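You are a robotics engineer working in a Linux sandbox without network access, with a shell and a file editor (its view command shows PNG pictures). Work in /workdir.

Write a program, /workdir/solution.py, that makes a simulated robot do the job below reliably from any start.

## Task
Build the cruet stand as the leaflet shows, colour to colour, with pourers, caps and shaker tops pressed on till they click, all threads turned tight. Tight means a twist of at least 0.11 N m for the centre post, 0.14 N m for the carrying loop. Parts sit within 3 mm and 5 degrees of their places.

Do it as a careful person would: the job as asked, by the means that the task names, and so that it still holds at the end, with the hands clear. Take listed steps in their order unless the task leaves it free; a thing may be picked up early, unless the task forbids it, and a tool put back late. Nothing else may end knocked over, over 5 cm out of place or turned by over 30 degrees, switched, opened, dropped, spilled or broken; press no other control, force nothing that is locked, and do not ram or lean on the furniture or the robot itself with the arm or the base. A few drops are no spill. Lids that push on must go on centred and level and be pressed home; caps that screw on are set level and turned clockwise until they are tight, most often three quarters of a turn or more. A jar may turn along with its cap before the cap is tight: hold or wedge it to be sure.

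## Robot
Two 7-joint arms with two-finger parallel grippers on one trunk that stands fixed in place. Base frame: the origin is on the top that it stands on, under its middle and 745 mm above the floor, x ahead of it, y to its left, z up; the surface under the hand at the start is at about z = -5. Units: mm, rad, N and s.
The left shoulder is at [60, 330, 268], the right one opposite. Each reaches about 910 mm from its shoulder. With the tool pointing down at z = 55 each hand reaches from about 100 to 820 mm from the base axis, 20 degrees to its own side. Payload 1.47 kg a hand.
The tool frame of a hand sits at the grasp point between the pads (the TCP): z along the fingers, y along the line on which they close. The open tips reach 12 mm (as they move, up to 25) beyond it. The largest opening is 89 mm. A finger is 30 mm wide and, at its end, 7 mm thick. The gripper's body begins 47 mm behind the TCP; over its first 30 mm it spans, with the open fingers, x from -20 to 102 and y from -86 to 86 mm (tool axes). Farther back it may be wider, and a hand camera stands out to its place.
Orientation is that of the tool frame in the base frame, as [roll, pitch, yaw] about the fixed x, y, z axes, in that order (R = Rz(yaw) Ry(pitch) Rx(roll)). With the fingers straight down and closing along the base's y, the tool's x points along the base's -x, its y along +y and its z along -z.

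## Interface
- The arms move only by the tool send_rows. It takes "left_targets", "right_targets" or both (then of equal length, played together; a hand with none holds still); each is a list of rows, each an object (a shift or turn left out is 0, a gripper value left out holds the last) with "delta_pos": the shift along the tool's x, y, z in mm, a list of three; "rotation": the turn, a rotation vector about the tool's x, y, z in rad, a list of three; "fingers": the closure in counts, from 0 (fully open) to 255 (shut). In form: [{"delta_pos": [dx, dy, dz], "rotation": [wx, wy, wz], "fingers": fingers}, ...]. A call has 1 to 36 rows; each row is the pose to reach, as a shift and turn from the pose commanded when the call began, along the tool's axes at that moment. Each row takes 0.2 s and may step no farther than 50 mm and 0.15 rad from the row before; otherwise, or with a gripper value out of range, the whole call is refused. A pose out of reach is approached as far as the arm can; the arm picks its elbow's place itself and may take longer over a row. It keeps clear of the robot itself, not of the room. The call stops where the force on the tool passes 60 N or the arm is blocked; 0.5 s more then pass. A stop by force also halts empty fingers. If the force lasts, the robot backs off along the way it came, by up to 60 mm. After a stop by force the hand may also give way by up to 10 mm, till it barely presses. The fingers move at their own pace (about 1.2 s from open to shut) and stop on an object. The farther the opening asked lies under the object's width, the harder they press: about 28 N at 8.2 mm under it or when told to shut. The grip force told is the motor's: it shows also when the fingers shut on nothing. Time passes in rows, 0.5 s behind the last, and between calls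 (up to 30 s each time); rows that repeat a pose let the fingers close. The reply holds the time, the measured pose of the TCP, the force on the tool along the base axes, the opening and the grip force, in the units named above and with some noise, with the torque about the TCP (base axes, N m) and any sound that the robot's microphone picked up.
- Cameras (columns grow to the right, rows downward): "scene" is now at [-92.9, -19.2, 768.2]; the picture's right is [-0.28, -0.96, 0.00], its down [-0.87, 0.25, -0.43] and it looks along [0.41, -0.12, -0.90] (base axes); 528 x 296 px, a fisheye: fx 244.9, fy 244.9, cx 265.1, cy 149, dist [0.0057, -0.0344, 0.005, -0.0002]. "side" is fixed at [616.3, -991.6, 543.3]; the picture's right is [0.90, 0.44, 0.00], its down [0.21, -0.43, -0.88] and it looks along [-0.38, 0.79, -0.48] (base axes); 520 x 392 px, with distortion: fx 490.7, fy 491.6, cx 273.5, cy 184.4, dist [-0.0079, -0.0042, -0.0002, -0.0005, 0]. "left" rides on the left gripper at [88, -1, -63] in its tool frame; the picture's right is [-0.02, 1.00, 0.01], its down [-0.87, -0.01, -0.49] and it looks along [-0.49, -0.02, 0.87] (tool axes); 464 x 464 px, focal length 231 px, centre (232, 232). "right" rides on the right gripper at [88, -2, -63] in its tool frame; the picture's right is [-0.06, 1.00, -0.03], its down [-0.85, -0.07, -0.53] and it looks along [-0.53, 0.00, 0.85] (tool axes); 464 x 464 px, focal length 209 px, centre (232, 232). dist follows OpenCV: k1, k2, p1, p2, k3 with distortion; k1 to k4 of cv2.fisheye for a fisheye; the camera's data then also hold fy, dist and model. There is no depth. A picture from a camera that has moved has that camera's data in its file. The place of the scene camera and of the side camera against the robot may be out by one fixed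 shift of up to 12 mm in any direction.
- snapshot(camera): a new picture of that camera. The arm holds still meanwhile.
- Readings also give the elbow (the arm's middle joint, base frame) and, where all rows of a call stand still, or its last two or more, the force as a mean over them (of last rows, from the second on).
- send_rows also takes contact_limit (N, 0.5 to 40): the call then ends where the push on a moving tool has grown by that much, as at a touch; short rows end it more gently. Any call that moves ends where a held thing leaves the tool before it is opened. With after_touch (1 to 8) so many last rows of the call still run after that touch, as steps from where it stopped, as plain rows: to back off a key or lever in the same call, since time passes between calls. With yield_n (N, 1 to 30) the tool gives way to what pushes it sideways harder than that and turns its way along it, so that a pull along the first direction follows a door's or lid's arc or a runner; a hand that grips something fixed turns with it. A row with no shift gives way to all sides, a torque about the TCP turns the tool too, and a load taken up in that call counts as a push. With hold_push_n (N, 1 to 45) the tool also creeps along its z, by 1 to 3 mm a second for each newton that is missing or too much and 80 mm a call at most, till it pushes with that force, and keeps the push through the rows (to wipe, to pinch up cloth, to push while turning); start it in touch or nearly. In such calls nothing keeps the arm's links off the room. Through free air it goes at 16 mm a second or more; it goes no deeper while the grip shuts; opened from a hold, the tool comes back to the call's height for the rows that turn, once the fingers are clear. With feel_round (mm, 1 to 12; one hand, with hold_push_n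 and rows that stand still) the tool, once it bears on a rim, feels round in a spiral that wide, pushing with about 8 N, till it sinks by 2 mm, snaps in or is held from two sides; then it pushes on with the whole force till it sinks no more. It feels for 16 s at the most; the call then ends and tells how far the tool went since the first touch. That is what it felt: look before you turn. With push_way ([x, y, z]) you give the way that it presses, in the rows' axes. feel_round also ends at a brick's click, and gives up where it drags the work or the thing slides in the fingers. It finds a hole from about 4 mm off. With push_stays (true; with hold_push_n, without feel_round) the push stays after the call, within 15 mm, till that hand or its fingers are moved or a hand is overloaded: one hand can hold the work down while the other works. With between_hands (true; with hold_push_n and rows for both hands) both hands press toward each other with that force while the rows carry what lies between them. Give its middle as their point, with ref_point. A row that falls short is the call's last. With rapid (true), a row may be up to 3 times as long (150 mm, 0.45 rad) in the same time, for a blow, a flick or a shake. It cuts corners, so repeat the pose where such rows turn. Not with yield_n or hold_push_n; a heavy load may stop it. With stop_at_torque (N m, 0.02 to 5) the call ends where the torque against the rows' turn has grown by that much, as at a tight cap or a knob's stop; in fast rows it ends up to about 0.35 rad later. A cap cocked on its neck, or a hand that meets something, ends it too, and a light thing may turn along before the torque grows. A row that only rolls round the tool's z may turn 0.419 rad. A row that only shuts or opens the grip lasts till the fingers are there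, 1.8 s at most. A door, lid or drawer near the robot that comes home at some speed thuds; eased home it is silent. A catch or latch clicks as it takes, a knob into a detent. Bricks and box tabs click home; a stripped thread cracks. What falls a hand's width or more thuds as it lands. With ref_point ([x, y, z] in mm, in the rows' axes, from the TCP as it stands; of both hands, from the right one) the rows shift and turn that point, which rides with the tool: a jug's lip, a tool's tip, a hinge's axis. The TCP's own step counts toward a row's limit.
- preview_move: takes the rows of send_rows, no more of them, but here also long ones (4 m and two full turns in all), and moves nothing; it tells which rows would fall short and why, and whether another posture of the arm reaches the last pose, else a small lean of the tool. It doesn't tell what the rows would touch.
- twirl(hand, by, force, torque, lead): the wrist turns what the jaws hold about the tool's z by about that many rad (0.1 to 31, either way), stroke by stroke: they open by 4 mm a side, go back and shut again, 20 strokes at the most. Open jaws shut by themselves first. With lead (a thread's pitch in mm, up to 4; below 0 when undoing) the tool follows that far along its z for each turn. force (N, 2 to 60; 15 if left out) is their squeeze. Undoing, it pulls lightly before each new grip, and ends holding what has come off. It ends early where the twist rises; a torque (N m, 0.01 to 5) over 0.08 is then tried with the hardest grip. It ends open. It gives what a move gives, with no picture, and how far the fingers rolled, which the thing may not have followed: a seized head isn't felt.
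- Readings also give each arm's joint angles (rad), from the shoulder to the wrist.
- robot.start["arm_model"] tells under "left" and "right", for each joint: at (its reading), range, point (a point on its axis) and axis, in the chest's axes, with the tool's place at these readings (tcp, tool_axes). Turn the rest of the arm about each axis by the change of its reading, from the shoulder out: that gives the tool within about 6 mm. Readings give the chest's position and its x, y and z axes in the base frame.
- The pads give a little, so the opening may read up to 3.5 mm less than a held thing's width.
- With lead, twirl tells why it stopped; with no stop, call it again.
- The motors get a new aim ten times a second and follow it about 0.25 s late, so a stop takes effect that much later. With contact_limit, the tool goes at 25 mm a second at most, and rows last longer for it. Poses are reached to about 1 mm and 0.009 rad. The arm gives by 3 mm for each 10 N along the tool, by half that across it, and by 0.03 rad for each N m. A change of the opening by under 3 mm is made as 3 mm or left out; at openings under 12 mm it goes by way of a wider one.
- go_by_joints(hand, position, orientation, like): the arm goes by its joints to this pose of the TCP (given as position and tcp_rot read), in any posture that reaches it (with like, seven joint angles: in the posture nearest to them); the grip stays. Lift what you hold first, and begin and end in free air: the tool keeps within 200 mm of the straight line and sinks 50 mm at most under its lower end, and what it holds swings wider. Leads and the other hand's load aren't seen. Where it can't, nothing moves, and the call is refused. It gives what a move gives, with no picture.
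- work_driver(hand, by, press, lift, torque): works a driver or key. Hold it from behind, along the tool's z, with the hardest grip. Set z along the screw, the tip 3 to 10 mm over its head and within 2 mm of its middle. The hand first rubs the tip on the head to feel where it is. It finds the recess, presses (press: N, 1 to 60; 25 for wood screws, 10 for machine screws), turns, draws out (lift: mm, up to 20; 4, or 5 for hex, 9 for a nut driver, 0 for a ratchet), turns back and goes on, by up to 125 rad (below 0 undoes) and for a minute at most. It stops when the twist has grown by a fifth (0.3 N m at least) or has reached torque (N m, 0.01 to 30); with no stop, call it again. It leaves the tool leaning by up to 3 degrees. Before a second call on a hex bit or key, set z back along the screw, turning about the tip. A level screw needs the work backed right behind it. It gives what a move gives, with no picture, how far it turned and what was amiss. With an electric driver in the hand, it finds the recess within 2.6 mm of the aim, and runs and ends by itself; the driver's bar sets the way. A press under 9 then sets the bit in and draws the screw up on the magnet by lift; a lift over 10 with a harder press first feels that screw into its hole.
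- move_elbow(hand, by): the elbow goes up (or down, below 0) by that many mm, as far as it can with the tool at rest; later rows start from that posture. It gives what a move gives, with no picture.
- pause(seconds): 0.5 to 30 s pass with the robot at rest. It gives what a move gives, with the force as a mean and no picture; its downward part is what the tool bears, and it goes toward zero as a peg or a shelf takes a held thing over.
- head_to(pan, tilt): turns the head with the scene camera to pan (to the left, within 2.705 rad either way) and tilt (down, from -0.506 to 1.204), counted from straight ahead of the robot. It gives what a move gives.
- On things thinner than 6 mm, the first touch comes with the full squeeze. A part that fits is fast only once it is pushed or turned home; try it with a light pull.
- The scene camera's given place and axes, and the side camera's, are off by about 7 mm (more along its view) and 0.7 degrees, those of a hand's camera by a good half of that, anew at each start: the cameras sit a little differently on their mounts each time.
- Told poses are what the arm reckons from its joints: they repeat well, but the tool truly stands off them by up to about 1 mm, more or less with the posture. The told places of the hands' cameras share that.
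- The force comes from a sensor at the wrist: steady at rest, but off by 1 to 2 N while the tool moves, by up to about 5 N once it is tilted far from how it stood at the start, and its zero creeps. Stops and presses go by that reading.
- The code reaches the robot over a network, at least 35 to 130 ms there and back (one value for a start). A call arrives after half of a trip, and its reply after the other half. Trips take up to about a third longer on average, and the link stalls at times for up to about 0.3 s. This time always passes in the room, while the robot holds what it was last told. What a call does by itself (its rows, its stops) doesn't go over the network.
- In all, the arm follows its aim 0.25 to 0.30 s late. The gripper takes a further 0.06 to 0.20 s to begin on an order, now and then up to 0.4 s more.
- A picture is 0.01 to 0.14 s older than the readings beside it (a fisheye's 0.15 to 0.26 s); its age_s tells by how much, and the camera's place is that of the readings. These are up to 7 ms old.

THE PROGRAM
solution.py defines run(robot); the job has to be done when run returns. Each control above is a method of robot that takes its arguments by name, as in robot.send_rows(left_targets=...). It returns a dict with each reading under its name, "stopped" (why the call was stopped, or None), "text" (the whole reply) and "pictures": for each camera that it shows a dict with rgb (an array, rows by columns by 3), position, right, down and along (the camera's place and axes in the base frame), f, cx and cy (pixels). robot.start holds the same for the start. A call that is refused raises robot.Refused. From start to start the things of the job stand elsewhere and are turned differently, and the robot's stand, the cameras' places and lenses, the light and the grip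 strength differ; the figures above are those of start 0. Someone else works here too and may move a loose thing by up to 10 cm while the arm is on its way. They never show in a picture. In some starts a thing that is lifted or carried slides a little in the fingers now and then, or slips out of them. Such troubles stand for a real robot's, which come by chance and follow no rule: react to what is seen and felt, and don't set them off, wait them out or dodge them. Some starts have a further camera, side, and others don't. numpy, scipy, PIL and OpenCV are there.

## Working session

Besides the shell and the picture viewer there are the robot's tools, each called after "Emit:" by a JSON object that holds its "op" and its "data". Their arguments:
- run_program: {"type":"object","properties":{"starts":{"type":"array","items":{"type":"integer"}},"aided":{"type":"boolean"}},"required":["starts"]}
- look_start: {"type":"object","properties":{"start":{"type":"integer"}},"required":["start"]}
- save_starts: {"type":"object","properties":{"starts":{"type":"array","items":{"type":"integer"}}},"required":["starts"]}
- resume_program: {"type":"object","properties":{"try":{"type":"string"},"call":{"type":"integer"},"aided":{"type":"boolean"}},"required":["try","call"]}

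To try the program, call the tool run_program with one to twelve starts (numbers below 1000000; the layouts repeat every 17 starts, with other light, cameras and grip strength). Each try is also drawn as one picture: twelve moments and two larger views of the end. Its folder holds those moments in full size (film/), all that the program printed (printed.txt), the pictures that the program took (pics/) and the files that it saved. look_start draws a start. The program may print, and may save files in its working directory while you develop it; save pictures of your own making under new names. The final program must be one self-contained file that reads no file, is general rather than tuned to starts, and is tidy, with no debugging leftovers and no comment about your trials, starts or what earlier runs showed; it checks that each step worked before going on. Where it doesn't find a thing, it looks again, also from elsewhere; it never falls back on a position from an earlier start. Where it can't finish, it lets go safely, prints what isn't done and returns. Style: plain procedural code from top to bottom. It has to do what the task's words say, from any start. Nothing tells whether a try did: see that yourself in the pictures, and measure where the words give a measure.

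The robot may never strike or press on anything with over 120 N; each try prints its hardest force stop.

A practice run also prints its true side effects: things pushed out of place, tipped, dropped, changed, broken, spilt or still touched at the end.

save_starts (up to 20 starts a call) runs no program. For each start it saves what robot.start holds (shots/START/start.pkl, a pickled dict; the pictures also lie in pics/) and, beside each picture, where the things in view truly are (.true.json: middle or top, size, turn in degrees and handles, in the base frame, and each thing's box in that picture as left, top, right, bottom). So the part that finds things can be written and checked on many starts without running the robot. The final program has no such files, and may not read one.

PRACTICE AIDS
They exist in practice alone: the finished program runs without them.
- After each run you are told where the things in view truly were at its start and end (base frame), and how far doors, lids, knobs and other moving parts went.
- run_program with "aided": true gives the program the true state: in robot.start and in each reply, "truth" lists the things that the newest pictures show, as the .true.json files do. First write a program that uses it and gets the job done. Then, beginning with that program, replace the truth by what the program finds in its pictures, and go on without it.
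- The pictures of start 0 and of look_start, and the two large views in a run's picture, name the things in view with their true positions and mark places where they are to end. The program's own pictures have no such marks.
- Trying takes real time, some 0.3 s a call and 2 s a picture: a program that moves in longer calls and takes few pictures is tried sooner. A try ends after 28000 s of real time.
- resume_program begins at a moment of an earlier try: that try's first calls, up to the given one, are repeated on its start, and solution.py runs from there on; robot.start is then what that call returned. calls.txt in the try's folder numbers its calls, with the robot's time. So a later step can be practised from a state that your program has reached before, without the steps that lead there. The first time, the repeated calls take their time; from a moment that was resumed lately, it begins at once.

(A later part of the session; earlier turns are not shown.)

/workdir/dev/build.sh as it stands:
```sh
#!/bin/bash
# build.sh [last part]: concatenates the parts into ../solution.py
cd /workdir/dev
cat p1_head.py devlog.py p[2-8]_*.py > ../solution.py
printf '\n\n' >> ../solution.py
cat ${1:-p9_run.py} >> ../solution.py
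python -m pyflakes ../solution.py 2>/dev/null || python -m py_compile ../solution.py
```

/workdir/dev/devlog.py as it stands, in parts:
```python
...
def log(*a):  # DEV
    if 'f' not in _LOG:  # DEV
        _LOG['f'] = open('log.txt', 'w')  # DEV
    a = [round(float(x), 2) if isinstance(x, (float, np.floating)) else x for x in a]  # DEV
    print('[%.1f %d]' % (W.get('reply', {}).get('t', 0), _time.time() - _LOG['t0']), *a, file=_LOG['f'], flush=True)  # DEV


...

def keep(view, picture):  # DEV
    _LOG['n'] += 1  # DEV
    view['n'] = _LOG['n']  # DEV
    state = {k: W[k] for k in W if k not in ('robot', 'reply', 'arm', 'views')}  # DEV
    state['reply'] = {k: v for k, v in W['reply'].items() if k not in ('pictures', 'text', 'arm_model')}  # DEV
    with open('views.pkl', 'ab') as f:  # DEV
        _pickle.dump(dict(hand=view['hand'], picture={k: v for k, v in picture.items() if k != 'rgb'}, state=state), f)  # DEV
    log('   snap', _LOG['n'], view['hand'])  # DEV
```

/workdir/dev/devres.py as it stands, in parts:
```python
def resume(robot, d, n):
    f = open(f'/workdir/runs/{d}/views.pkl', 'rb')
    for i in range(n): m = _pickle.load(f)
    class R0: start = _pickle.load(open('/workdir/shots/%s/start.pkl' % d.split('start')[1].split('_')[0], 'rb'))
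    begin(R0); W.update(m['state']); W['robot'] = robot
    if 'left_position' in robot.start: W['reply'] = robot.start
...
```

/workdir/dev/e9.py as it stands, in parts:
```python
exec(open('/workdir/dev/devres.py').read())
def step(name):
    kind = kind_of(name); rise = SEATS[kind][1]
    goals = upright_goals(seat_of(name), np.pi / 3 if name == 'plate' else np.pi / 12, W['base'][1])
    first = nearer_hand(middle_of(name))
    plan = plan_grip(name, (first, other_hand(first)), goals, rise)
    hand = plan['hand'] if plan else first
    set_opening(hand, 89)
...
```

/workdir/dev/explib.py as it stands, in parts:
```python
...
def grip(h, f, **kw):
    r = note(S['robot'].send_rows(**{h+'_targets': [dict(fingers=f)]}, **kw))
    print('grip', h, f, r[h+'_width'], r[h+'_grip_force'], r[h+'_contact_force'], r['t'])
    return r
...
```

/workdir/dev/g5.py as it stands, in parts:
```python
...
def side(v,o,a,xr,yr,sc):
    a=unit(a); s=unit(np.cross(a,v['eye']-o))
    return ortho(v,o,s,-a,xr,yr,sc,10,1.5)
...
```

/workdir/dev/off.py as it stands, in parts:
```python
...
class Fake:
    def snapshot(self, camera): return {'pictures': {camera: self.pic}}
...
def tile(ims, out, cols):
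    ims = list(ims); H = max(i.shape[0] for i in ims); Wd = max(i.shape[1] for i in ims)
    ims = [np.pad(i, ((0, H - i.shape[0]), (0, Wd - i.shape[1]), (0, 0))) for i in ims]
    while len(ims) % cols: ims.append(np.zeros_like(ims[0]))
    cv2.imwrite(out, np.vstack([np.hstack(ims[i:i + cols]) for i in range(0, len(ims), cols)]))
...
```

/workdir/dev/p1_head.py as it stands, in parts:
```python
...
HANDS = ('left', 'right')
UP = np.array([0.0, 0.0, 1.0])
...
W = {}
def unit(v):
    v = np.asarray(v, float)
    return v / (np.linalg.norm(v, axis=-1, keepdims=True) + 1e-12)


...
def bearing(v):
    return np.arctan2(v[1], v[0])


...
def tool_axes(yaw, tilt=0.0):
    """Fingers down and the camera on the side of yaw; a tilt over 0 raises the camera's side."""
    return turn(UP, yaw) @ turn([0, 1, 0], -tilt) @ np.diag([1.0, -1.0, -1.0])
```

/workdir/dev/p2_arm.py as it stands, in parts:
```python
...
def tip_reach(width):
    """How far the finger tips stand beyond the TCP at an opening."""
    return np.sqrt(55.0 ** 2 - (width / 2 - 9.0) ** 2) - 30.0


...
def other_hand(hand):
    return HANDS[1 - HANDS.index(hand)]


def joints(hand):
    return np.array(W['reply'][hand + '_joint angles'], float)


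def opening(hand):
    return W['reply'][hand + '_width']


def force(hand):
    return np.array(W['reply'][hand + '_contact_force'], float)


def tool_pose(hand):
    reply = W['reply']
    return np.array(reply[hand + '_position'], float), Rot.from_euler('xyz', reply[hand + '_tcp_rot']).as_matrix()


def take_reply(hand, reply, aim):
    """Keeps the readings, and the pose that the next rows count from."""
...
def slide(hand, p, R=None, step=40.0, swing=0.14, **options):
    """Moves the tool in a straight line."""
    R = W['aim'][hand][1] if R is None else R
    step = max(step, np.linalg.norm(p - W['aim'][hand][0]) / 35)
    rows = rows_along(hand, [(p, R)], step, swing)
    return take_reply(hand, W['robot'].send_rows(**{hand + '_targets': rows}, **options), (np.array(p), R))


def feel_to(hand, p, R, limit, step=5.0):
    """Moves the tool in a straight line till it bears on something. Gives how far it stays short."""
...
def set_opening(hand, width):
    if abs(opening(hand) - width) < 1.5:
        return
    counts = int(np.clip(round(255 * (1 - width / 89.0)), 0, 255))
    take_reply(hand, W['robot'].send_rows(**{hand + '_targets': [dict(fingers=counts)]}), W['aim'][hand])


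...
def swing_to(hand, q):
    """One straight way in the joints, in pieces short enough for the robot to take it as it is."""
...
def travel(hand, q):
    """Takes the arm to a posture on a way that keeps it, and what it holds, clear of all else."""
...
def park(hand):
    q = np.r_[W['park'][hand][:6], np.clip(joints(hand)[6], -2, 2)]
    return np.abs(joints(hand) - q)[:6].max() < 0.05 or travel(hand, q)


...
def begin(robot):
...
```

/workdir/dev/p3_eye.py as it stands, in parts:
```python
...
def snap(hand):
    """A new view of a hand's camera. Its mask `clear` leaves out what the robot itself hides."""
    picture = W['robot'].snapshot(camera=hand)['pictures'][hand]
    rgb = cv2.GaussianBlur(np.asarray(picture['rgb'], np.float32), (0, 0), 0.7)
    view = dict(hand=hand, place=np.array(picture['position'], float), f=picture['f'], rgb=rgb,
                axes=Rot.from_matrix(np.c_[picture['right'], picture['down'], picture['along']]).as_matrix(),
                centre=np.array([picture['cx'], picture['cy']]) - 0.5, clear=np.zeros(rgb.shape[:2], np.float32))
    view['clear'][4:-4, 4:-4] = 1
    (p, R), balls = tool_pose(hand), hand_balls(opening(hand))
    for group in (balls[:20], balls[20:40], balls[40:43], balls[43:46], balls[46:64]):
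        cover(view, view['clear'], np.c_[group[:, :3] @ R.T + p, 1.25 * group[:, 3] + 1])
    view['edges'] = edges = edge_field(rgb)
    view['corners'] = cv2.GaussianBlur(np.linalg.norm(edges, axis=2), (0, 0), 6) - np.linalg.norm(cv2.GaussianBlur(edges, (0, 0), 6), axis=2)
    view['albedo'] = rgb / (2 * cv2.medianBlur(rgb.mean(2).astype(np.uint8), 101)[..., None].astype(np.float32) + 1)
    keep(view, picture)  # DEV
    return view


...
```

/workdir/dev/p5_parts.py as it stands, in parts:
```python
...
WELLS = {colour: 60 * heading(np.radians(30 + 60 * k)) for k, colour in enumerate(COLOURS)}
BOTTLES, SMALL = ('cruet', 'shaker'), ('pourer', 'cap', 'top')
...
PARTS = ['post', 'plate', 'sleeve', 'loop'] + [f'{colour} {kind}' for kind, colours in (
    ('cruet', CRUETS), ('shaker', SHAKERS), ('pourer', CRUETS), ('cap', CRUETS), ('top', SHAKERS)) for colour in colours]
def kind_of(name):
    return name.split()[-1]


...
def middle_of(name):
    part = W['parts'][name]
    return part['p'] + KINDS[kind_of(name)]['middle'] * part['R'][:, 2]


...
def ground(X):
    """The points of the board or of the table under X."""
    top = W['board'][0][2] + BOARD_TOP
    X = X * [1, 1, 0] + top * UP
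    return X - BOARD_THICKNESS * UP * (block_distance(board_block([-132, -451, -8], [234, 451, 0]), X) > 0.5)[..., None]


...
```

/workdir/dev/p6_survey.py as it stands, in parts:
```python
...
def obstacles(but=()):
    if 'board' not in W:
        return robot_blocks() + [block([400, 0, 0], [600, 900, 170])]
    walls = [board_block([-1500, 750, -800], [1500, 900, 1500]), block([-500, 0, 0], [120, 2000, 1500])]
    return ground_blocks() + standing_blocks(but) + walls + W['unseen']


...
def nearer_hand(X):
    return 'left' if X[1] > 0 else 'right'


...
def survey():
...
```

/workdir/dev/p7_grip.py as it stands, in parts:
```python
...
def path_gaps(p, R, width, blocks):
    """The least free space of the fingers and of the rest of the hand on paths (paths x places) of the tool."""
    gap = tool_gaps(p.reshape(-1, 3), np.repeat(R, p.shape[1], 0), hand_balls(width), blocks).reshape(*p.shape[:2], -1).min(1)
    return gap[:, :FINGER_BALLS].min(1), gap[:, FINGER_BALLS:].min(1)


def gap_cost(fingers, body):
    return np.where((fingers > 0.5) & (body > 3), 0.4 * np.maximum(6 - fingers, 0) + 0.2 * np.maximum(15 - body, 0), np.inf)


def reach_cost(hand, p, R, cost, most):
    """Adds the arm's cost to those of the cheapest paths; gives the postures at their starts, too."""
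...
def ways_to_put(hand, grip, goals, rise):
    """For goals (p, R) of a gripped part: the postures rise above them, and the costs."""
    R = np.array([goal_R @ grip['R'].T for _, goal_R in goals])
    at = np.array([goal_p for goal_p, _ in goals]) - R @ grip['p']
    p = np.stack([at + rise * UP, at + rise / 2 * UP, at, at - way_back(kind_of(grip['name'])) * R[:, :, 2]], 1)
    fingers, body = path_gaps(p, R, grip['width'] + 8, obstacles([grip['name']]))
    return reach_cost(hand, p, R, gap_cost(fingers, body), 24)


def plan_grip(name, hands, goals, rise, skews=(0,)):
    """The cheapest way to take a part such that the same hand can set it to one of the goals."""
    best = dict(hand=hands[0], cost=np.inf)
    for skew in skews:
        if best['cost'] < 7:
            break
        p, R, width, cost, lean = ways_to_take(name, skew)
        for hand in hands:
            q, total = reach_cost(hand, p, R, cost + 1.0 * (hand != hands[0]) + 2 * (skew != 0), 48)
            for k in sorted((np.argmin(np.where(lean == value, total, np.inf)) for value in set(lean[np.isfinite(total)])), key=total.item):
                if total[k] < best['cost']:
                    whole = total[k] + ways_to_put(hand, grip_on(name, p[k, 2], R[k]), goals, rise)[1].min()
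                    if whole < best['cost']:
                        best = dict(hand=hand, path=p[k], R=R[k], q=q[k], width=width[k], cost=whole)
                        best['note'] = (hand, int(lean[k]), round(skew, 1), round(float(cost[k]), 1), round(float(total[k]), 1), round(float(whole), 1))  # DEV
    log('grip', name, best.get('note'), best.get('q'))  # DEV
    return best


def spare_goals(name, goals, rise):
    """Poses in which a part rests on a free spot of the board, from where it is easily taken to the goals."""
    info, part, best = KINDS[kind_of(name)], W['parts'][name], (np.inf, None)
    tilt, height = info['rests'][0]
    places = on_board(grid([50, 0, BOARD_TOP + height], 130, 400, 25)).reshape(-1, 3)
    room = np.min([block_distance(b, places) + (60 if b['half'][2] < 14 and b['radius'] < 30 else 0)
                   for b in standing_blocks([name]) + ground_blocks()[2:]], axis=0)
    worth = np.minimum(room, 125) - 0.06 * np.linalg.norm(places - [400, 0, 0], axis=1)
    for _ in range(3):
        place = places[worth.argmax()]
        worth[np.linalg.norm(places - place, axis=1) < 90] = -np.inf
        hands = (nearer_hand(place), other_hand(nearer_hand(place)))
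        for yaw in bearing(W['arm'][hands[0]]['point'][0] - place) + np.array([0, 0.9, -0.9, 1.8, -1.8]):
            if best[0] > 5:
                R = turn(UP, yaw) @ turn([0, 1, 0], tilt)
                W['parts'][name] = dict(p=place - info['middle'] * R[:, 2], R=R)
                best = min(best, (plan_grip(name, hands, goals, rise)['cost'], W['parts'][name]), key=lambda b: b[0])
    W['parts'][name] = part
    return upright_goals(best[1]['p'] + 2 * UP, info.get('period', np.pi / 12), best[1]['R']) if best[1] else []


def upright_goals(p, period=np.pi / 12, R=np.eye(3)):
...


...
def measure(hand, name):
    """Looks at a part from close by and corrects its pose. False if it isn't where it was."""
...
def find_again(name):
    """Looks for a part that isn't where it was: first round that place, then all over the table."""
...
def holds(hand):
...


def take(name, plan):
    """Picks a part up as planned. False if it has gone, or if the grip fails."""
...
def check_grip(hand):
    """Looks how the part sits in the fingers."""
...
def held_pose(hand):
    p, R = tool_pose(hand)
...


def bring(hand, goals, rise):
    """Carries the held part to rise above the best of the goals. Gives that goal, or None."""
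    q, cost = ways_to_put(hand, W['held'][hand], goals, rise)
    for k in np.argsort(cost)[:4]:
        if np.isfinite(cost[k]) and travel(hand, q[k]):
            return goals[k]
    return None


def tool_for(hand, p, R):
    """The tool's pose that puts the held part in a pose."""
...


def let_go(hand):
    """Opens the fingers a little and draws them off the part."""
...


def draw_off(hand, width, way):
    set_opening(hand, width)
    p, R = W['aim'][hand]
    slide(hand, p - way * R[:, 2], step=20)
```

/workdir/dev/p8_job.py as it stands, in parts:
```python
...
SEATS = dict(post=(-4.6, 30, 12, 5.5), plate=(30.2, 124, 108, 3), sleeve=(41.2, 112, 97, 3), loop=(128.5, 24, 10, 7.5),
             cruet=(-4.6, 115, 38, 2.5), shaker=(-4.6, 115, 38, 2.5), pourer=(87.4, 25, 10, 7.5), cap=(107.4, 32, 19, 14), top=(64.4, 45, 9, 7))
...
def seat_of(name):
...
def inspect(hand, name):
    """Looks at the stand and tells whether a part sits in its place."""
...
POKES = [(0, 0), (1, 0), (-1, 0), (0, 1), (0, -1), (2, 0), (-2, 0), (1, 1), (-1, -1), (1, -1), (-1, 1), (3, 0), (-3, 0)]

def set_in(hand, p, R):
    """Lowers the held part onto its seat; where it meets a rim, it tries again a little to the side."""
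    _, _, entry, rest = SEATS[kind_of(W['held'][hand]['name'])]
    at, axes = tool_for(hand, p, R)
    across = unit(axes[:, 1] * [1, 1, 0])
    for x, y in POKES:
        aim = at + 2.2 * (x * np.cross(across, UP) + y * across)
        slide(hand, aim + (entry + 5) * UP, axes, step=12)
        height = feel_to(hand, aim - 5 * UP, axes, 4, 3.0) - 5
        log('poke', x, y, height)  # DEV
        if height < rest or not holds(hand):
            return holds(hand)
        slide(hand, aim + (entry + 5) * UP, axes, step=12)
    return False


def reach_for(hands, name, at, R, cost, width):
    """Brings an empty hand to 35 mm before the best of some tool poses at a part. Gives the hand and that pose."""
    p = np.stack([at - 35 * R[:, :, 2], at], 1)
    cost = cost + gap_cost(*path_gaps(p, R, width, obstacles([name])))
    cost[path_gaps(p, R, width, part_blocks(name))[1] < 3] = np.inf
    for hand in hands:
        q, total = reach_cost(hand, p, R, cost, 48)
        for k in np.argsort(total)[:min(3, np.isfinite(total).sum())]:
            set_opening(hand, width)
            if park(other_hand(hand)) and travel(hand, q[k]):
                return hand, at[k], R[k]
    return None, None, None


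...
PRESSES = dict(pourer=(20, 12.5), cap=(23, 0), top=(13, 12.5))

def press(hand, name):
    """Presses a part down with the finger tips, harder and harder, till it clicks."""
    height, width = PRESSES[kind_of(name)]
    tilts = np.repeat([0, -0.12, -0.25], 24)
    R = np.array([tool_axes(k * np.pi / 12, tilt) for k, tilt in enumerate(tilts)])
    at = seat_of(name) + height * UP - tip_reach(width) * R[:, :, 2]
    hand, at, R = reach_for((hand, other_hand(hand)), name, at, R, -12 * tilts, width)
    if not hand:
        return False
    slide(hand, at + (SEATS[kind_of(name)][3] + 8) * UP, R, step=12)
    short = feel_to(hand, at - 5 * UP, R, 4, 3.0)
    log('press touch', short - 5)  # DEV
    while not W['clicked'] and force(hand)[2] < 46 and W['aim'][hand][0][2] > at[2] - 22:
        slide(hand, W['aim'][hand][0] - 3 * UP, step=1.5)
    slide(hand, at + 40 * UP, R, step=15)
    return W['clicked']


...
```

```bash
cd /workdir/dev; python - <<'EOF'
import re
s=open('p7_grip.py').read()
s=s.replace('''    fingers, body = path_gaps(p, R, grip['width'] + 8, obstacles([grip['name']]))
    return reach_cost(hand, p, R, gap_cost(fingers, body), 24)''','''    fingers, body = path_gaps(p, R, grip['width'] + 8, obstacles([grip['name']]))
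    drop = np.array([goal_p[2] - goals[0][0][2] for goal_p, _ in goals])
    return reach_cost(hand, p, R, gap_cost(fingers, body) + 0.45 * drop, 24)''')
s=s.replace('''    return upright_goals(best[1]['p'] + 2 * UP, info.get('period', np.pi / 12), best[1]['R']) if best[1] else []''',
'''    drops = () if best[1] is None else (1, 4, 7, 11) if kind_of(name) in SMALL else (1,)
    return [goal for drop in drops for goal in upright_goals(best[1]['p'] + drop * UP, info.get('period', np.pi / 12), best[1]['R'])]''')
s=s.replace('''cost + 1.0 * (hand != hands[0]) + 2 * (skew != 0), 48)''','''cost + 1.0 * (hand != hands[0]) + 2 * (skew != 0) + 2 * (abs(skew) > 1), 48)''')
s=s.replace('''        if np.isfinite(cost[k]) and travel(hand, q[k]):
            return goals[k]
    return None''','''        if np.isfinite(cost[k]) and holds(hand) and travel(hand, q[k]) and holds(hand):
            return goals[k]
    return None''')
s=s.replace('''def draw_off(hand, width, way):''','''def put_down(hand, goals):
    """Sets the held part down at the best of the goals, or else under the hand."""
    goal = bring(hand, goals, 30) if goals else None
    if holds(hand):
        p, R = tool_for(hand, *goal) if goal else (ground(tool_pose(hand)[0]), tool_pose(hand)[1])
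        feel_to(hand, p - UP, R, 4, 3.0)
    let_go(hand)


def draw_off(hand, width, way):''')
open('p7_grip.py','w').write(s)

s=open('p8_job.py').read()
i=s.index('def set_in(hand, p, R):'); j=s.index('def reach_for(')
s=s[:i]+'''def ring_offset(name):
    """How far the plate's ring stands off the well of a bottle."""
    plate, seat = W['parts']['plate'], seat_of(name)
    return min(((plate['p'] + plate['R'] @ at - seat) * [1, 1, 0] for at in WELLS.values()), key=np.linalg.norm)


def set_in(hand, p, R):
    """Lowers the held part onto its seat; where it meets a rim, it tries again a little to the side."""
    name = W['held'][hand]['name']
    _, _, entry, rest = SEATS[kind_of(name)]
    at, axes = tool_for(hand, p, R)
    across = unit(axes[:, 1] * [1, 1, 0])
    lead_in = ring_offset(name) if kind_of(name) in BOTTLES else np.zeros(3)
    for x, y in POKES:
        aim = at + 2.2 * (x * np.cross(across, UP) + y * across)
        slide(hand, aim + lead_in + (entry + 5) * UP, axes, step=12)
        if np.linalg.norm(lead_in) > 1 and feel_to(hand, aim + lead_in + 22 * UP, axes, 4, 3.0) < 2:
            feel_to(hand, aim + 12 * UP, axes, 4, 3.0)
        height = feel_to(hand, aim - 5 * UP, axes, 4, 3.0) - 5
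        log('poke', x, y, height, lead_in)  # DEV
        if height < rest or not holds(hand):
            return holds(hand)
        slide(hand, np.r_[W['aim'][hand][0][:2], at[2] + entry + 5], axes, step=12)
    return False


'''+s[j:]
i=s.index('def press(hand, name):')
s=s[:i]+'''def push_home(hand, most):
    """Pushes down, harder and harder, till a click is heard."""
    lowest = W['aim'][hand][0][2] - 8 - 0.35 * most
    while not W['clicked'] and force(hand)[2] < most and W['aim'][hand][0][2] > lowest:
        if slide(hand, W['aim'][hand][0] - 2 * UP, step=2)['stopped']:
            break
    return W['clicked']


def press_on(hand, name):
    """Presses the held part home. Where the grip can't give enough force, the finger tips press from above."""
    push_home(hand, 24)
    let_go(hand)
    if W['clicked']:
        return True
    height, width = PRESSES[kind_of(name)]
    tilts = np.repeat([0, -0.12, -0.25], 24)
    R = np.array([tool_axes(k * np.pi / 12, tilt) for k, tilt in enumerate(tilts)])
    at = seat_of(name) + height * UP - tip_reach(width) * R[:, :, 2]
    hand, at, R = reach_for((hand, other_hand(hand)), name, at, R, -12 * tilts, width)
    if not hand:
        return False
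    log('press touch', feel_to(hand, at - 5 * UP, R, 4, 3.0) - 5)  # DEV
    push_home(hand, 46)
    slide(hand, at + 40 * UP, R, step=15)
    return W['clicked']


# For each thread: the twist to which it is turned (N m), well over the one that counts as tight.
TWISTS = dict(post=0.19, loop=0.22)


def twist(hand, angle, step, push, **options):
    """Turns the tool clockwise about the upright, pushing down so that the base doesn't turn along. True if the torque stopped it."""
    down, count = -W['aim'][hand][1][2], int(np.ceil(angle / step))
    rows = [dict(rotation=(down * angle * (k + 1) / count).tolist()) for k in range(count)]
    reply = W['robot'].send_rows(**{hand + '_targets': rows}, hold_push_n=push, push_way=down.tolist(), **options)
    return 'torque' in (take_reply(hand, reply, None)['stopped'] or '')


def run_down(hand, name, width):
    """Spins a thread down from above in half turns, till it binds."""
    q, yaw = joints(hand), bearing(tool_pose(hand)[1][:, 0])
    for _ in range(dict(post=11, loop=18)[name]):
        back = q[6] + yaw - bearing(tool_pose(hand)[1][:, 0])
        set_opening(hand, width)
        if not swing_to(hand, np.r_[q[:6], (back + 2.95) % np.pi - 2.95]):
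            break
        set_opening(hand, 0)
        if opening(hand) < 2:
            break
        if twist(hand, np.pi, 0.16, 6, stop_at_torque=0.06):
            return True
    return False


def tighten(hand, name, ahead):
    """Grips a part whose axis lies ahead of the TCP, and turns it on in small steps till it is tight."""
    def felt():
        return W['reply'][hand + '_wrist_torque'][2] - ahead / 1000 * np.cross(tool_pose(hand)[1][:, 2], force(hand))[2]

    twists = [felt()]
    set_opening(hand, 0)
    for k in range(14 if opening(hand) > 2 else 0):
        twist(hand, 0.05, 0.025, 12 + k, ref_point=[0, 0, ahead])
        twists.append(felt())
        log('twist', twists[-1] - twists[0])  # DEV
        if np.mean(twists[-2:]) - twists[0] > TWISTS[name]:
            return True
    return False


def screw_on(hand, name):
    """Screws the held post or loop down and tight. The post is too thin above to take the last twist, so that is given low down."""
    width, height = dict(post=(30, 108), loop=(52, 49))[name]
    part = W['parts'][name] = dict(p=np.r_[seat_of(name)[:2], held_pose(hand)[0][2]], R=held_pose(hand)[1])
    if tool_pose(hand)[1][2, 2] < -0.999:
        del W['held'][hand]
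    else:
        let_go(hand)
        R = np.array([tool_axes(bearing(part['R'][:, 1]) + yaw) for yaw in (0, np.pi)])
        hand, at, R = reach_for((hand, other_hand(hand)), name, np.tile(part['p'] + height * UP, (2, 1)), R, np.zeros(2), width)
        if not hand:
            return False
        feel_to(hand, at, R, 5)
    tight = run_down(hand, name, width)
    set_opening(hand, width)
    tight = tight and (name == 'post' or tighten(hand, name, 0))
    draw_off(hand, width, 70)
    if tight and name == 'post':
        R = np.array([tool_axes(k * np.pi / 12, tilt) for tilt in (-0.62, -0.7) for k in range(24)])
        hand, at, R = reach_for((hand, other_hand(hand)), name, seat_of(name) + 22 * UP - 16 * R[:, :, 2], R, np.zeros(48), 32)
        if not hand:
            return False
        tight = feel_to(hand, at, R, 5) < 4 and tighten(hand, name, 16)
        draw_off(hand, 32, 40)
    return tight
'''
open('p8_job.py','w').write(s)

open('p9_run.py','w').write('''# ---------------------------------------------------------------- the job

def seat_goals(name):
    return upright_goals(seat_of(name), np.pi / 3 if name == 'plate' else np.pi / 12, W['base'][1])


def pick(name):
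    """Measures a part and takes it; gives the hand. One that lies awkwardly is first moved to a free spot."""
    if name not in W['parts'] and not find_again(name):
        return None
    goals, rise, hand = seat_goals(name), SEATS[kind_of(name)][1], nearer_hand(middle_of(name))
    hand = plan_grip(name, (hand, other_hand(hand)), goals, rise)['hand']
    set_opening(hand, 89)
    if not (measure(hand, name) or find_again(name)):
        return None
    plan = plan_grip(name, (hand, other_hand(hand)), goals, rise)
    spare = spare_goals(name, goals, rise) if plan['cost'] > 10 else []
    if spare:
        skews = (0, 0.4, -0.4, np.pi / 2, -np.pi / 2)[:5 if kind_of(name) in SMALL else 3]
        detour = plan_grip(name, (hand, other_hand(hand)), spare, 30, skews)
        if detour['cost'] + 4 < plan['cost']:
            if take(name, detour):
                put_down(detour['hand'], spare)
            return None
    return plan['hand'] if np.isfinite(plan['cost']) and take(name, plan) else None


def mount(name):
    """Sets a part in its place and fastens it; where a step fails, it begins anew."""
    kind = kind_of(name)
    for _ in range(7):
        log('==', name, _)  # DEV
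        hand = pick(name)
        if not hand:
            continue
        goal = bring(hand, seat_goals(name), SEATS[kind][1])
        W['clicked'] = False
        if goal:  # DEV
            check_grip(hand)  # DEV
        if not (goal and set_in(hand, *goal)):
            put_down(hand, spare_goals(name, seat_goals(name), SEATS[kind][1]) if holds(hand) else [])
            continue
        fast = screw_on(hand, name) if kind in TWISTS else press_on(hand, name) if kind in SMALL else let_go(hand) or True
        if inspect(hand, name):
            return fast
    return False


def run(robot):
    begin(robot)
    undone = list(PARTS)
    if survey():
        for name in PARTS:
            if mount(name):
                undone.remove(name)
            elif PARTS.index(name) < 10:
                break
    for hand in HANDS:
        park(hand)
    print('Not done: ' + ', '.join(undone) if undone else 'The cruet stand is built.')
''')
s=open('devlog.py').read()
s=s.replace("def keep(view, picture):  # DEV","def keep(view, picture, truth=None):  # DEV").replace("state=state), f)","state=state, truth=truth), f)")
open('devlog.py','w').write(s)
s=open('p3_eye.py').read()
s=s.replace("""    picture = W['robot'].snapshot(camera=hand)['pictures'][hand]
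""","""    reply = W['robot'].snapshot(camera=hand)
    picture = reply['pictures'][hand]
""").replace("keep(view, picture)  # DEV","keep(view, picture, reply.get('truth'))  # DEV")
open('p3_eye.py','w').write(s)
EOF
./build.sh; ls ../runs | tail -12; cat truth.py; cat s1.py
```

```text
012_start0
013_start0
014_start16
014_start2
014_start37
014_start4
014_start6
014_start9
015_start0
016_start0
017_start0
018_start0
import json,glob
def truth(s):
    T={}
    for f in glob.glob(f'/workdir/shots/{s}/pics/*.true.json'):
        for t in json.load(open(f))['things']: T[t['name']]=t
    return T
from off import *
import re
for d in sorted(glob.glob('/workdir/runs/%s_*'%sys.argv[1])):
    r=Run(d); T=truth(r.s); L=open(d+'/log.txt').read().split('\n')
    out=[]
    for l in L:
        if re.search('\] (base|calibrated|pale|no route|refused)',l): print('  ',l[:150])
        m=re.search(r'found ([a-z ]+) ([\d.-]+) \[(.*?)\] \[(.*?)\] \[(.*)\]',l)
        if m:
            name=m[1]; p=np.array(m[3].split(),float); a=np.array(m[4].split(),float); R=np.c_[a,a,a]
            e=terr(T,name,p,R); sec=re.findall(r'[\d.]+\)|$',m[5])[0].strip(')')
            out.append(f"{name[:3]}{name.split()[-1][:2]} {m[2][1:]}/{sec[1:]}"+(f" !{e:.0f}" if e>5 else ''))
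    print(r.s, L[-3].split(' w ')[-1], L[-2].split(' w ')[-1], '|', ', '.join(out))
```

```bash
cd /workdir/dev; python - <<'EOF'
s=open('p8_job.py').read()
s=s.replace("""    log('press touch', feel_to(hand, at - 5 * UP, R, 4, 3.0) - 5)  # DEV
""","""    feel_to(hand, at - 5 * UP, R, 4, 3.0)
    log('press touch', tool_pose(hand)[0] - at)  # DEV
""")
open('p8_job.py','w').write(s)
open('e11.py','w').write(open('p9_run.py').read()+'''
exec(open('/workdir/dev/devres.py').read())
def run(robot):
    resume(robot, '018_start0', 30)
    for name in ('red cap', 'green top', 'yellow cap', 'orange top'):
        log('RESULT', name, mount(name))
''')
EOF
./build.sh e11.py; tail -3 ../runs/018_start0/calls.txt; tail -5 ../runs/018_start0/log.txt | cut -c1-200
```

```text
563 953.8 s snapshot
564 957.2 s go_by_joints
565 957.2 s snapshot
[957.2 306]    . right [ 134.9 -434.7  102.9] e [ 0.38 -0.73 -0.18] F [ 0.  -0.4  0.4] T [0.01 0.05 0.  ] w 88.7 0.1
[957.2 306]    snap 30 right
[957.2 306]    end 0 0.39 79.32 87.59
[957.2 306]    end 23 0.68 34.99 44.21
[957.2 306] measured yellow cap 0.63 0.68 0.44 [ 208.06 -308.39   12.13] [-0.82 -0.57  0.04] [-3.66  1.77 -0.61] [29, 30]
```

Emit:
{"op": "resume_program", "data": {"try": "018_start0", "call": 565, "aided": true}}

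```text
start 0: the program ran to its end; ended at 1732 s after 625 calls; force stops 0; side effects: none; picture: runs/019_start0/film.png
truly, at the start (base frame, mm): ring plate middle [413.0, 128.0, 17.0], turned -36.0 degrees; wooden sleeve middle [365.0, -325.0, 48.0], turned 89.0 degrees; soy cruet middle [495.0, -334.0, 54.0], turned -63.0 degrees; vinegar cruet middle [370.0, -596.0, 54.0], turned -5.0 degrees; chilli cruet middle [286.0, 279.0, 54.0], turned -12.0 degrees; sesame cruet middle [419.0, -445.0, 54.0], turned -16.0 degrees; pepper shaker middle [294.0, 144.0, 42.0], turned 29.0 degrees; spice shaker middle [519.0, -486.0, 42.0], turned 120.0 degrees; centre post middle [318.0, -8.0, 75.0], turned -154.0 degrees; carrying loop middle [470.0, -197.0, 12.0], turned -103.0 degrees; black pourer middle [236.0, -595.0, 16.0], turned -125.0 degrees; black spout cap middle [101.0, 128.0, 5.0], turned -81.0 degrees; blue pourer middle [240.0, 105.0, 16.0], turned 180.0 degrees; blue spout cap middle [144.0, -606.0, 4.0], turned 154.0 degrees; red pourer middle [271.0, -379.0, 16.0], turned 69.0 degrees; red spout cap middle [147.0, 275.0, 13.0], turned 70.0 degrees
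truly, at the end (base frame, mm): ring plate middle [288.0, -158.0, 55.0], turned -93.0 degrees; wooden sleeve middle [289.0, -157.0, 106.0], turned 146.0 degrees; soy cruet middle [292.0, -98.0, 66.0], turned 123.0 degrees; vinegar cruet middle [342.0, -131.0, 66.0], turned -39.0 degrees; chilli cruet middle [338.0, -191.0, 66.0], turned 13.0 degrees; sesame cruet middle [284.0, -218.0, 66.0], turned -64.0 degrees; pepper shaker middle [234.0, -184.0, 54.0], turned -112.0 degrees; spice shaker middle [238.0, -124.0, 54.0], turned 1.0 degrees; centre post middle [288.0, -158.0, 87.0], turned -158.0 degrees; carrying loop middle [288.0, -158.0, 179.0], turned -127.0 degrees; black pourer middle [234.0, -594.0, 15.0], turned 160.0 degrees; black spout cap middle [101.0, 128.0, 5.0], turned -81.0 degrees; blue pourer middle [241.0, 108.0, 15.0], turned 88.0 degrees; blue spout cap middle [144.0, -606.0, 4.0], turned 154.0 degrees; red pourer middle [338.0, -191.0, 126.0], turned 51.0 degrees; red spout cap middle [145.0, 277.0, 12.0], turned 143.0 degrees
```

```bash
cd /workdir; cat dev/lg; grep -v "   \. \|snap" runs/019_start0/log.txt | cut -c1-190 | head -90
```

```text
#!/bin/bash
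# lg [dir]: compact log of the newest (or given) run
d=${1:-$(ls -dt /workdir/runs/*/ | head -1)}
sed -e 's/np.float64//g' -e 's/; the commanded pose.*got//' -e 's/; the commanded pose is now the measured one//' -e 's/the force on the tool changed by as much as was asked/touch/' -e 's/ (\(left\|right\) hand)//' -e 's/  */ /g' -e 's/\[ /[/g' -e 's/ \]/]/g' -e 's/^\[\([0-9]*\)[^]]*\]/\1/' $d/log.txt
[957.2 176] == red cap 0
[957.2 176] grip red cap ('left', -35, 0, 6.5, 7.2, 8.6) [-0.39  0.05 -0.04  2.78  0.33  1.27 -2.71]
[960.6 178] refused left [-0.23 -0.26 -0.4   2.95  0.22  1.07 -2.85] [-0.03 -0.56  0.02  1.91  0.01  1.8  -2.02] it found no way there; nothing moved
[966.2 183]    end 0 0.57 17.26 22.28
[966.2 183]    end 23 0.3 44.05 46.63
[966.2 183] measured red cap 0.53 0.6 0.38 [137.38 267.72  12.26] [0.61 0.79 0.01] [-1.13  0.85 -0.91] [1, 2]
[966.2 183] grip red cap ('left', -35, 0, 5.7, 6.7, 7.5) [-0.34  0.06 -0.03  2.76  0.31  1.28 -2.71]
[971.5 186] still there red cap 0.61
[973.4 187] == red cap 1
[973.4 187] grip red cap ('left', -35, 0, 5.7, 6.0, 7.6) [-0.34  0.06 -0.03  2.76  0.31  1.28 -2.71]
[976.5 189] refused left [-0.23 -0.25 -0.4   2.95  0.22  1.07 -2.85] [-0.27 -0.32 -0.45  2.7   0.12  1.39 -2.81] it found no way there; nothing moved
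[981.1 193]    end 0 0.58 11.85 19.99
[981.1 193]    end 23 0.3 44.81 51.17
[981.1 193] measured red cap 0.56 0.61 0.39 [137.41 267.85  12.31] [ 0.61  0.79 -0.01] [ 0.09  0.08 -0.11] [4, 5]
[981.1 193] grip red cap ('left', -35, 0, 7.0, 8.0, 8.8) [-0.35  0.09 -0.03  2.75  0.31  1.28 -2.72]
[986.4 197] still there red cap 0.62
[988.5 198] == red cap 2
[988.5 198] grip red cap ('left', -35, 0, 7.0, 7.3, 8.9) [-0.35  0.09 -0.03  2.75  0.31  1.28 -2.72]
[991.9 200] refused left [-0.14 -0.26 -0.5   2.96  0.19  1.07 -2.83] [-0.17 -0.34 -0.55  2.7   0.09  1.38 -2.77] it found no way there; nothing moved
[996.6 204]    end 0 0.57 12.7 19.92
[996.6 204]    end 23 0.29 40.3 45.91
[996.6 204] measured red cap 0.56 0.61 0.36 [137.26 267.7   12.22] [ 0.61  0.79 -0.01] [-0.13 -0.16 -0.07] [7, 8]
[996.6 204] grip red cap ('left', -35, 0, 7.0, 8.0, 8.9) [-0.34  0.08 -0.03  2.75  0.31  1.28 -2.72]
[1002.0 208] still there red cap 0.62
[1004.4 209] == red cap 3
[1004.4 209] grip red cap ('left', -35, 0, 7.0, 7.3, 8.9) [-0.34  0.08 -0.03  2.75  0.31  1.28 -2.72]
[1007.7 211] refused left [-0.14 -0.26 -0.5   2.96  0.19  1.07 -2.83] [-0.18 -0.34 -0.54  2.7   0.09  1.38 -2.78] it found no way there; nothing moved
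[1012.3 215]    end 0 0.58 14.35 22.34
[1012.3 215]    end 23 0.3 40.74 44.43
[1012.3 215] measured red cap 0.55 0.62 0.4 [137.52 267.8   12.11] [ 0.61  0.79 -0.01] [ 0.18  0.16 -0.1 ] [10, 11]
[1012.3 215] grip red cap ('left', -35, 0, 7.1, 8.1, 9.0) [-0.35  0.08 -0.03  2.75  0.31  1.28 -2.72]
[1017.8 218] still there red cap 0.63
[1020.2 220] == red cap 4
[1020.2 220] grip red cap ('left', -35, 0, 7.1, 7.4, 9.0) [-0.35  0.08 -0.03  2.75  0.31  1.28 -2.72]
[1023.4 222] refused left [-0.14 -0.26 -0.5   2.95  0.19  1.06 -2.83] [-0.18 -0.34 -0.54  2.7   0.09  1.38 -2.78] it found no way there; nothing moved
[1028.0 225]    end 0 0.57 11.25 16.12
[1028.0 225]    end 23 0.31 41.26 46.76
[1028.0 225] measured red cap 0.56 0.62 0.38 [137.52 267.73  12.04] [0.61 0.79 0.  ] [ 0.03 -0.09  0.05] [13, 14]
[1028.0 226] grip red cap ('left', -35, 0, 7.2, 8.2, 9.1) [-0.34  0.07 -0.03  2.76  0.31  1.28 -2.71]
[1033.5 229] still there red cap 0.64
[1035.6 230] == red cap 5
[1035.6 230] grip red cap ('left', -35, 0, 7.2, 7.6, 9.1) [-0.34  0.07 -0.03  2.76  0.31  1.28 -2.71]
[1039.2 232] refused left [-0.14 -0.26 -0.5   2.96  0.19  1.06 -2.83] [-0.17 -0.34 -0.55  2.7   0.09  1.39 -2.77] it found no way there; nothing moved
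[1043.8 236]    end 0 0.59 12.16 20.34
[1043.8 236]    end 23 0.29 42.39 45.37
[1043.8 236] measured red cap 0.55 0.59 0.39 [137.64 267.76  12.27] [ 0.61  0.79 -0.02] [ 0.08  0.06 -0.01] [16, 17]
[1043.8 236] grip red cap ('left', -35, 0, 6.9, 7.9, 8.8) [-0.35  0.1  -0.03  2.75  0.31  1.28 -2.72]
[1049.2 239] still there red cap 0.61
[1051.5 241] == red cap 6
[1051.5 241] grip red cap ('left', -35, 0, 6.9, 7.2, 8.8) [-0.35  0.1  -0.03  2.75  0.31  1.28 -2.72]
[1055.0 243] refused left [-0.23 -0.25 -0.4   2.95  0.22  1.07 -2.86] [-0.27 -0.31 -0.45  2.69  0.12  1.39 -2.81] it found no way there; nothing moved
[1059.7 247]    end 0 0.58 16.58 23.21
[1059.7 247]    end 23 0.3 45.24 47.88
[1059.7 247] measured red cap 0.56 0.6 0.41 [137.47 267.98  12.15] [ 0.61  0.79 -0.01] [-0.11  0.17 -0.01] [19, 20]
[1059.7 247] grip red cap ('left', -35, 0, 7.0, 8.0, 8.9) [-0.35  0.08 -0.03  2.75  0.31  1.28 -2.72]
[1065.2 250] still there red cap 0.63
[1067.5 251] RESULT red cap False
[1067.5 251] == green top 0
[1067.5 252] grip green top ('left', -20, 0, 2.9, 3.7, 6.0) [ 0.99 -0.02  0.11  2.61 -0.59  0.66 -1.03]
[1079.4 259] measured green top 0.75 0.77 0.41 [277.    45.29   4.54] [ 0. -0.  1.] [-1.59 -0.31  0.82] [22, 23]
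[1079.4 260] grip green top ('left', -20, 0, 1.8, 2.0, 4.1) [ 0.79  0.21  0.13  2.26 -0.04  1.02  0.01]
[1083.7 262] still there green top 0.53
[1087.8 266] in hand green top [ 0.7   0.24 -1.81] [ 0.11 -4.11 -0.04] 0.34 0.29 0.57
[1094.8 273] in hand green top [ 1.04  0.2  -2.09] [ 0.33 -3.31 -0.12] 0.55 0.41 0.64
[1099.0 279] poke 0 0 3.17 [0. 0. 0.]
[1115.1 296] plate 0.58 [ 0.39  0.2  29.99] -2.75
[1115.1 296] INSPECT green top 0.66 [-0.36 -0.41  2.62] 0.15 [27, 28]
[1115.1 296] RESULT green top True
[1115.1 296] == yellow cap 0
[1115.1 297] grip yellow cap ('right', 90, 0, 7.4, 13.5, 16.2) [-0.88 -0.01  0.58  2.69 -2.9  -0.69  1.97]
[1125.2 304]    end 0 0.33 79.25 85.53
[1125.2 304]    end 23 0.72 37.4 45.37
[1125.2 304] measured yellow cap 0.6 0.65 0.47 [ 190.36 -320.42   10.64] [0.83 0.53 0.17] [-2.37  2.39 -0.66] [29, 30]
[1125.2 304] grip yellow cap ('right', -60, 0, 1.7, 6.0, 8.6) [ 1.14 -0.83 -1.    2.96 -0.75  1.27 -2.83]
[1131.2 309] still there yellow cap 0.67
[1134.9 312] in hand yellow cap [-4.27  0.43  3.46] [  0.   -10.28  -0.  ] 0.51 0.36 0.28
[1142.6 323] in hand yellow cap [-5.98  0.2   5.23] [ -0.06 -10.2    0.11] 0.37 0.33 0.58
[1145.8 328] poke 0 0 19.74 [0. 0. 0.]
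[1149.8 335] poke 1 0 19.34 [0. 0. 0.]
[1153.7 341] poke -1 0 19.84 [0. 0. 0.]
[1157.6 348] poke 0 1 19.64 [0. 0. 0.]
[1161.5 354] poke 0 -1 19.64 [0. 0. 0.]
[1165.5 361] poke 2 0 18.84 [0. 0. 0.]
[1170.2 368] poke -2 0 20.24 [0. 0. 0.]
[1174.2 374] poke 1 1 19.34 [0. 0. 0.]
[1178.0 380] poke -1 -1 19.84 [0. 0. 0.]
[1182.0 388] poke 1 -1 19.34 [0. 0. 0.]
[1185.9 395] poke -1 1 19.84 [0. 0. 0.]
[1189.8 402] poke 3 0 18.54 [0. 0. 0.]
[1194.0 410] poke -3 0 20.24 [0. 0. 0.]
```

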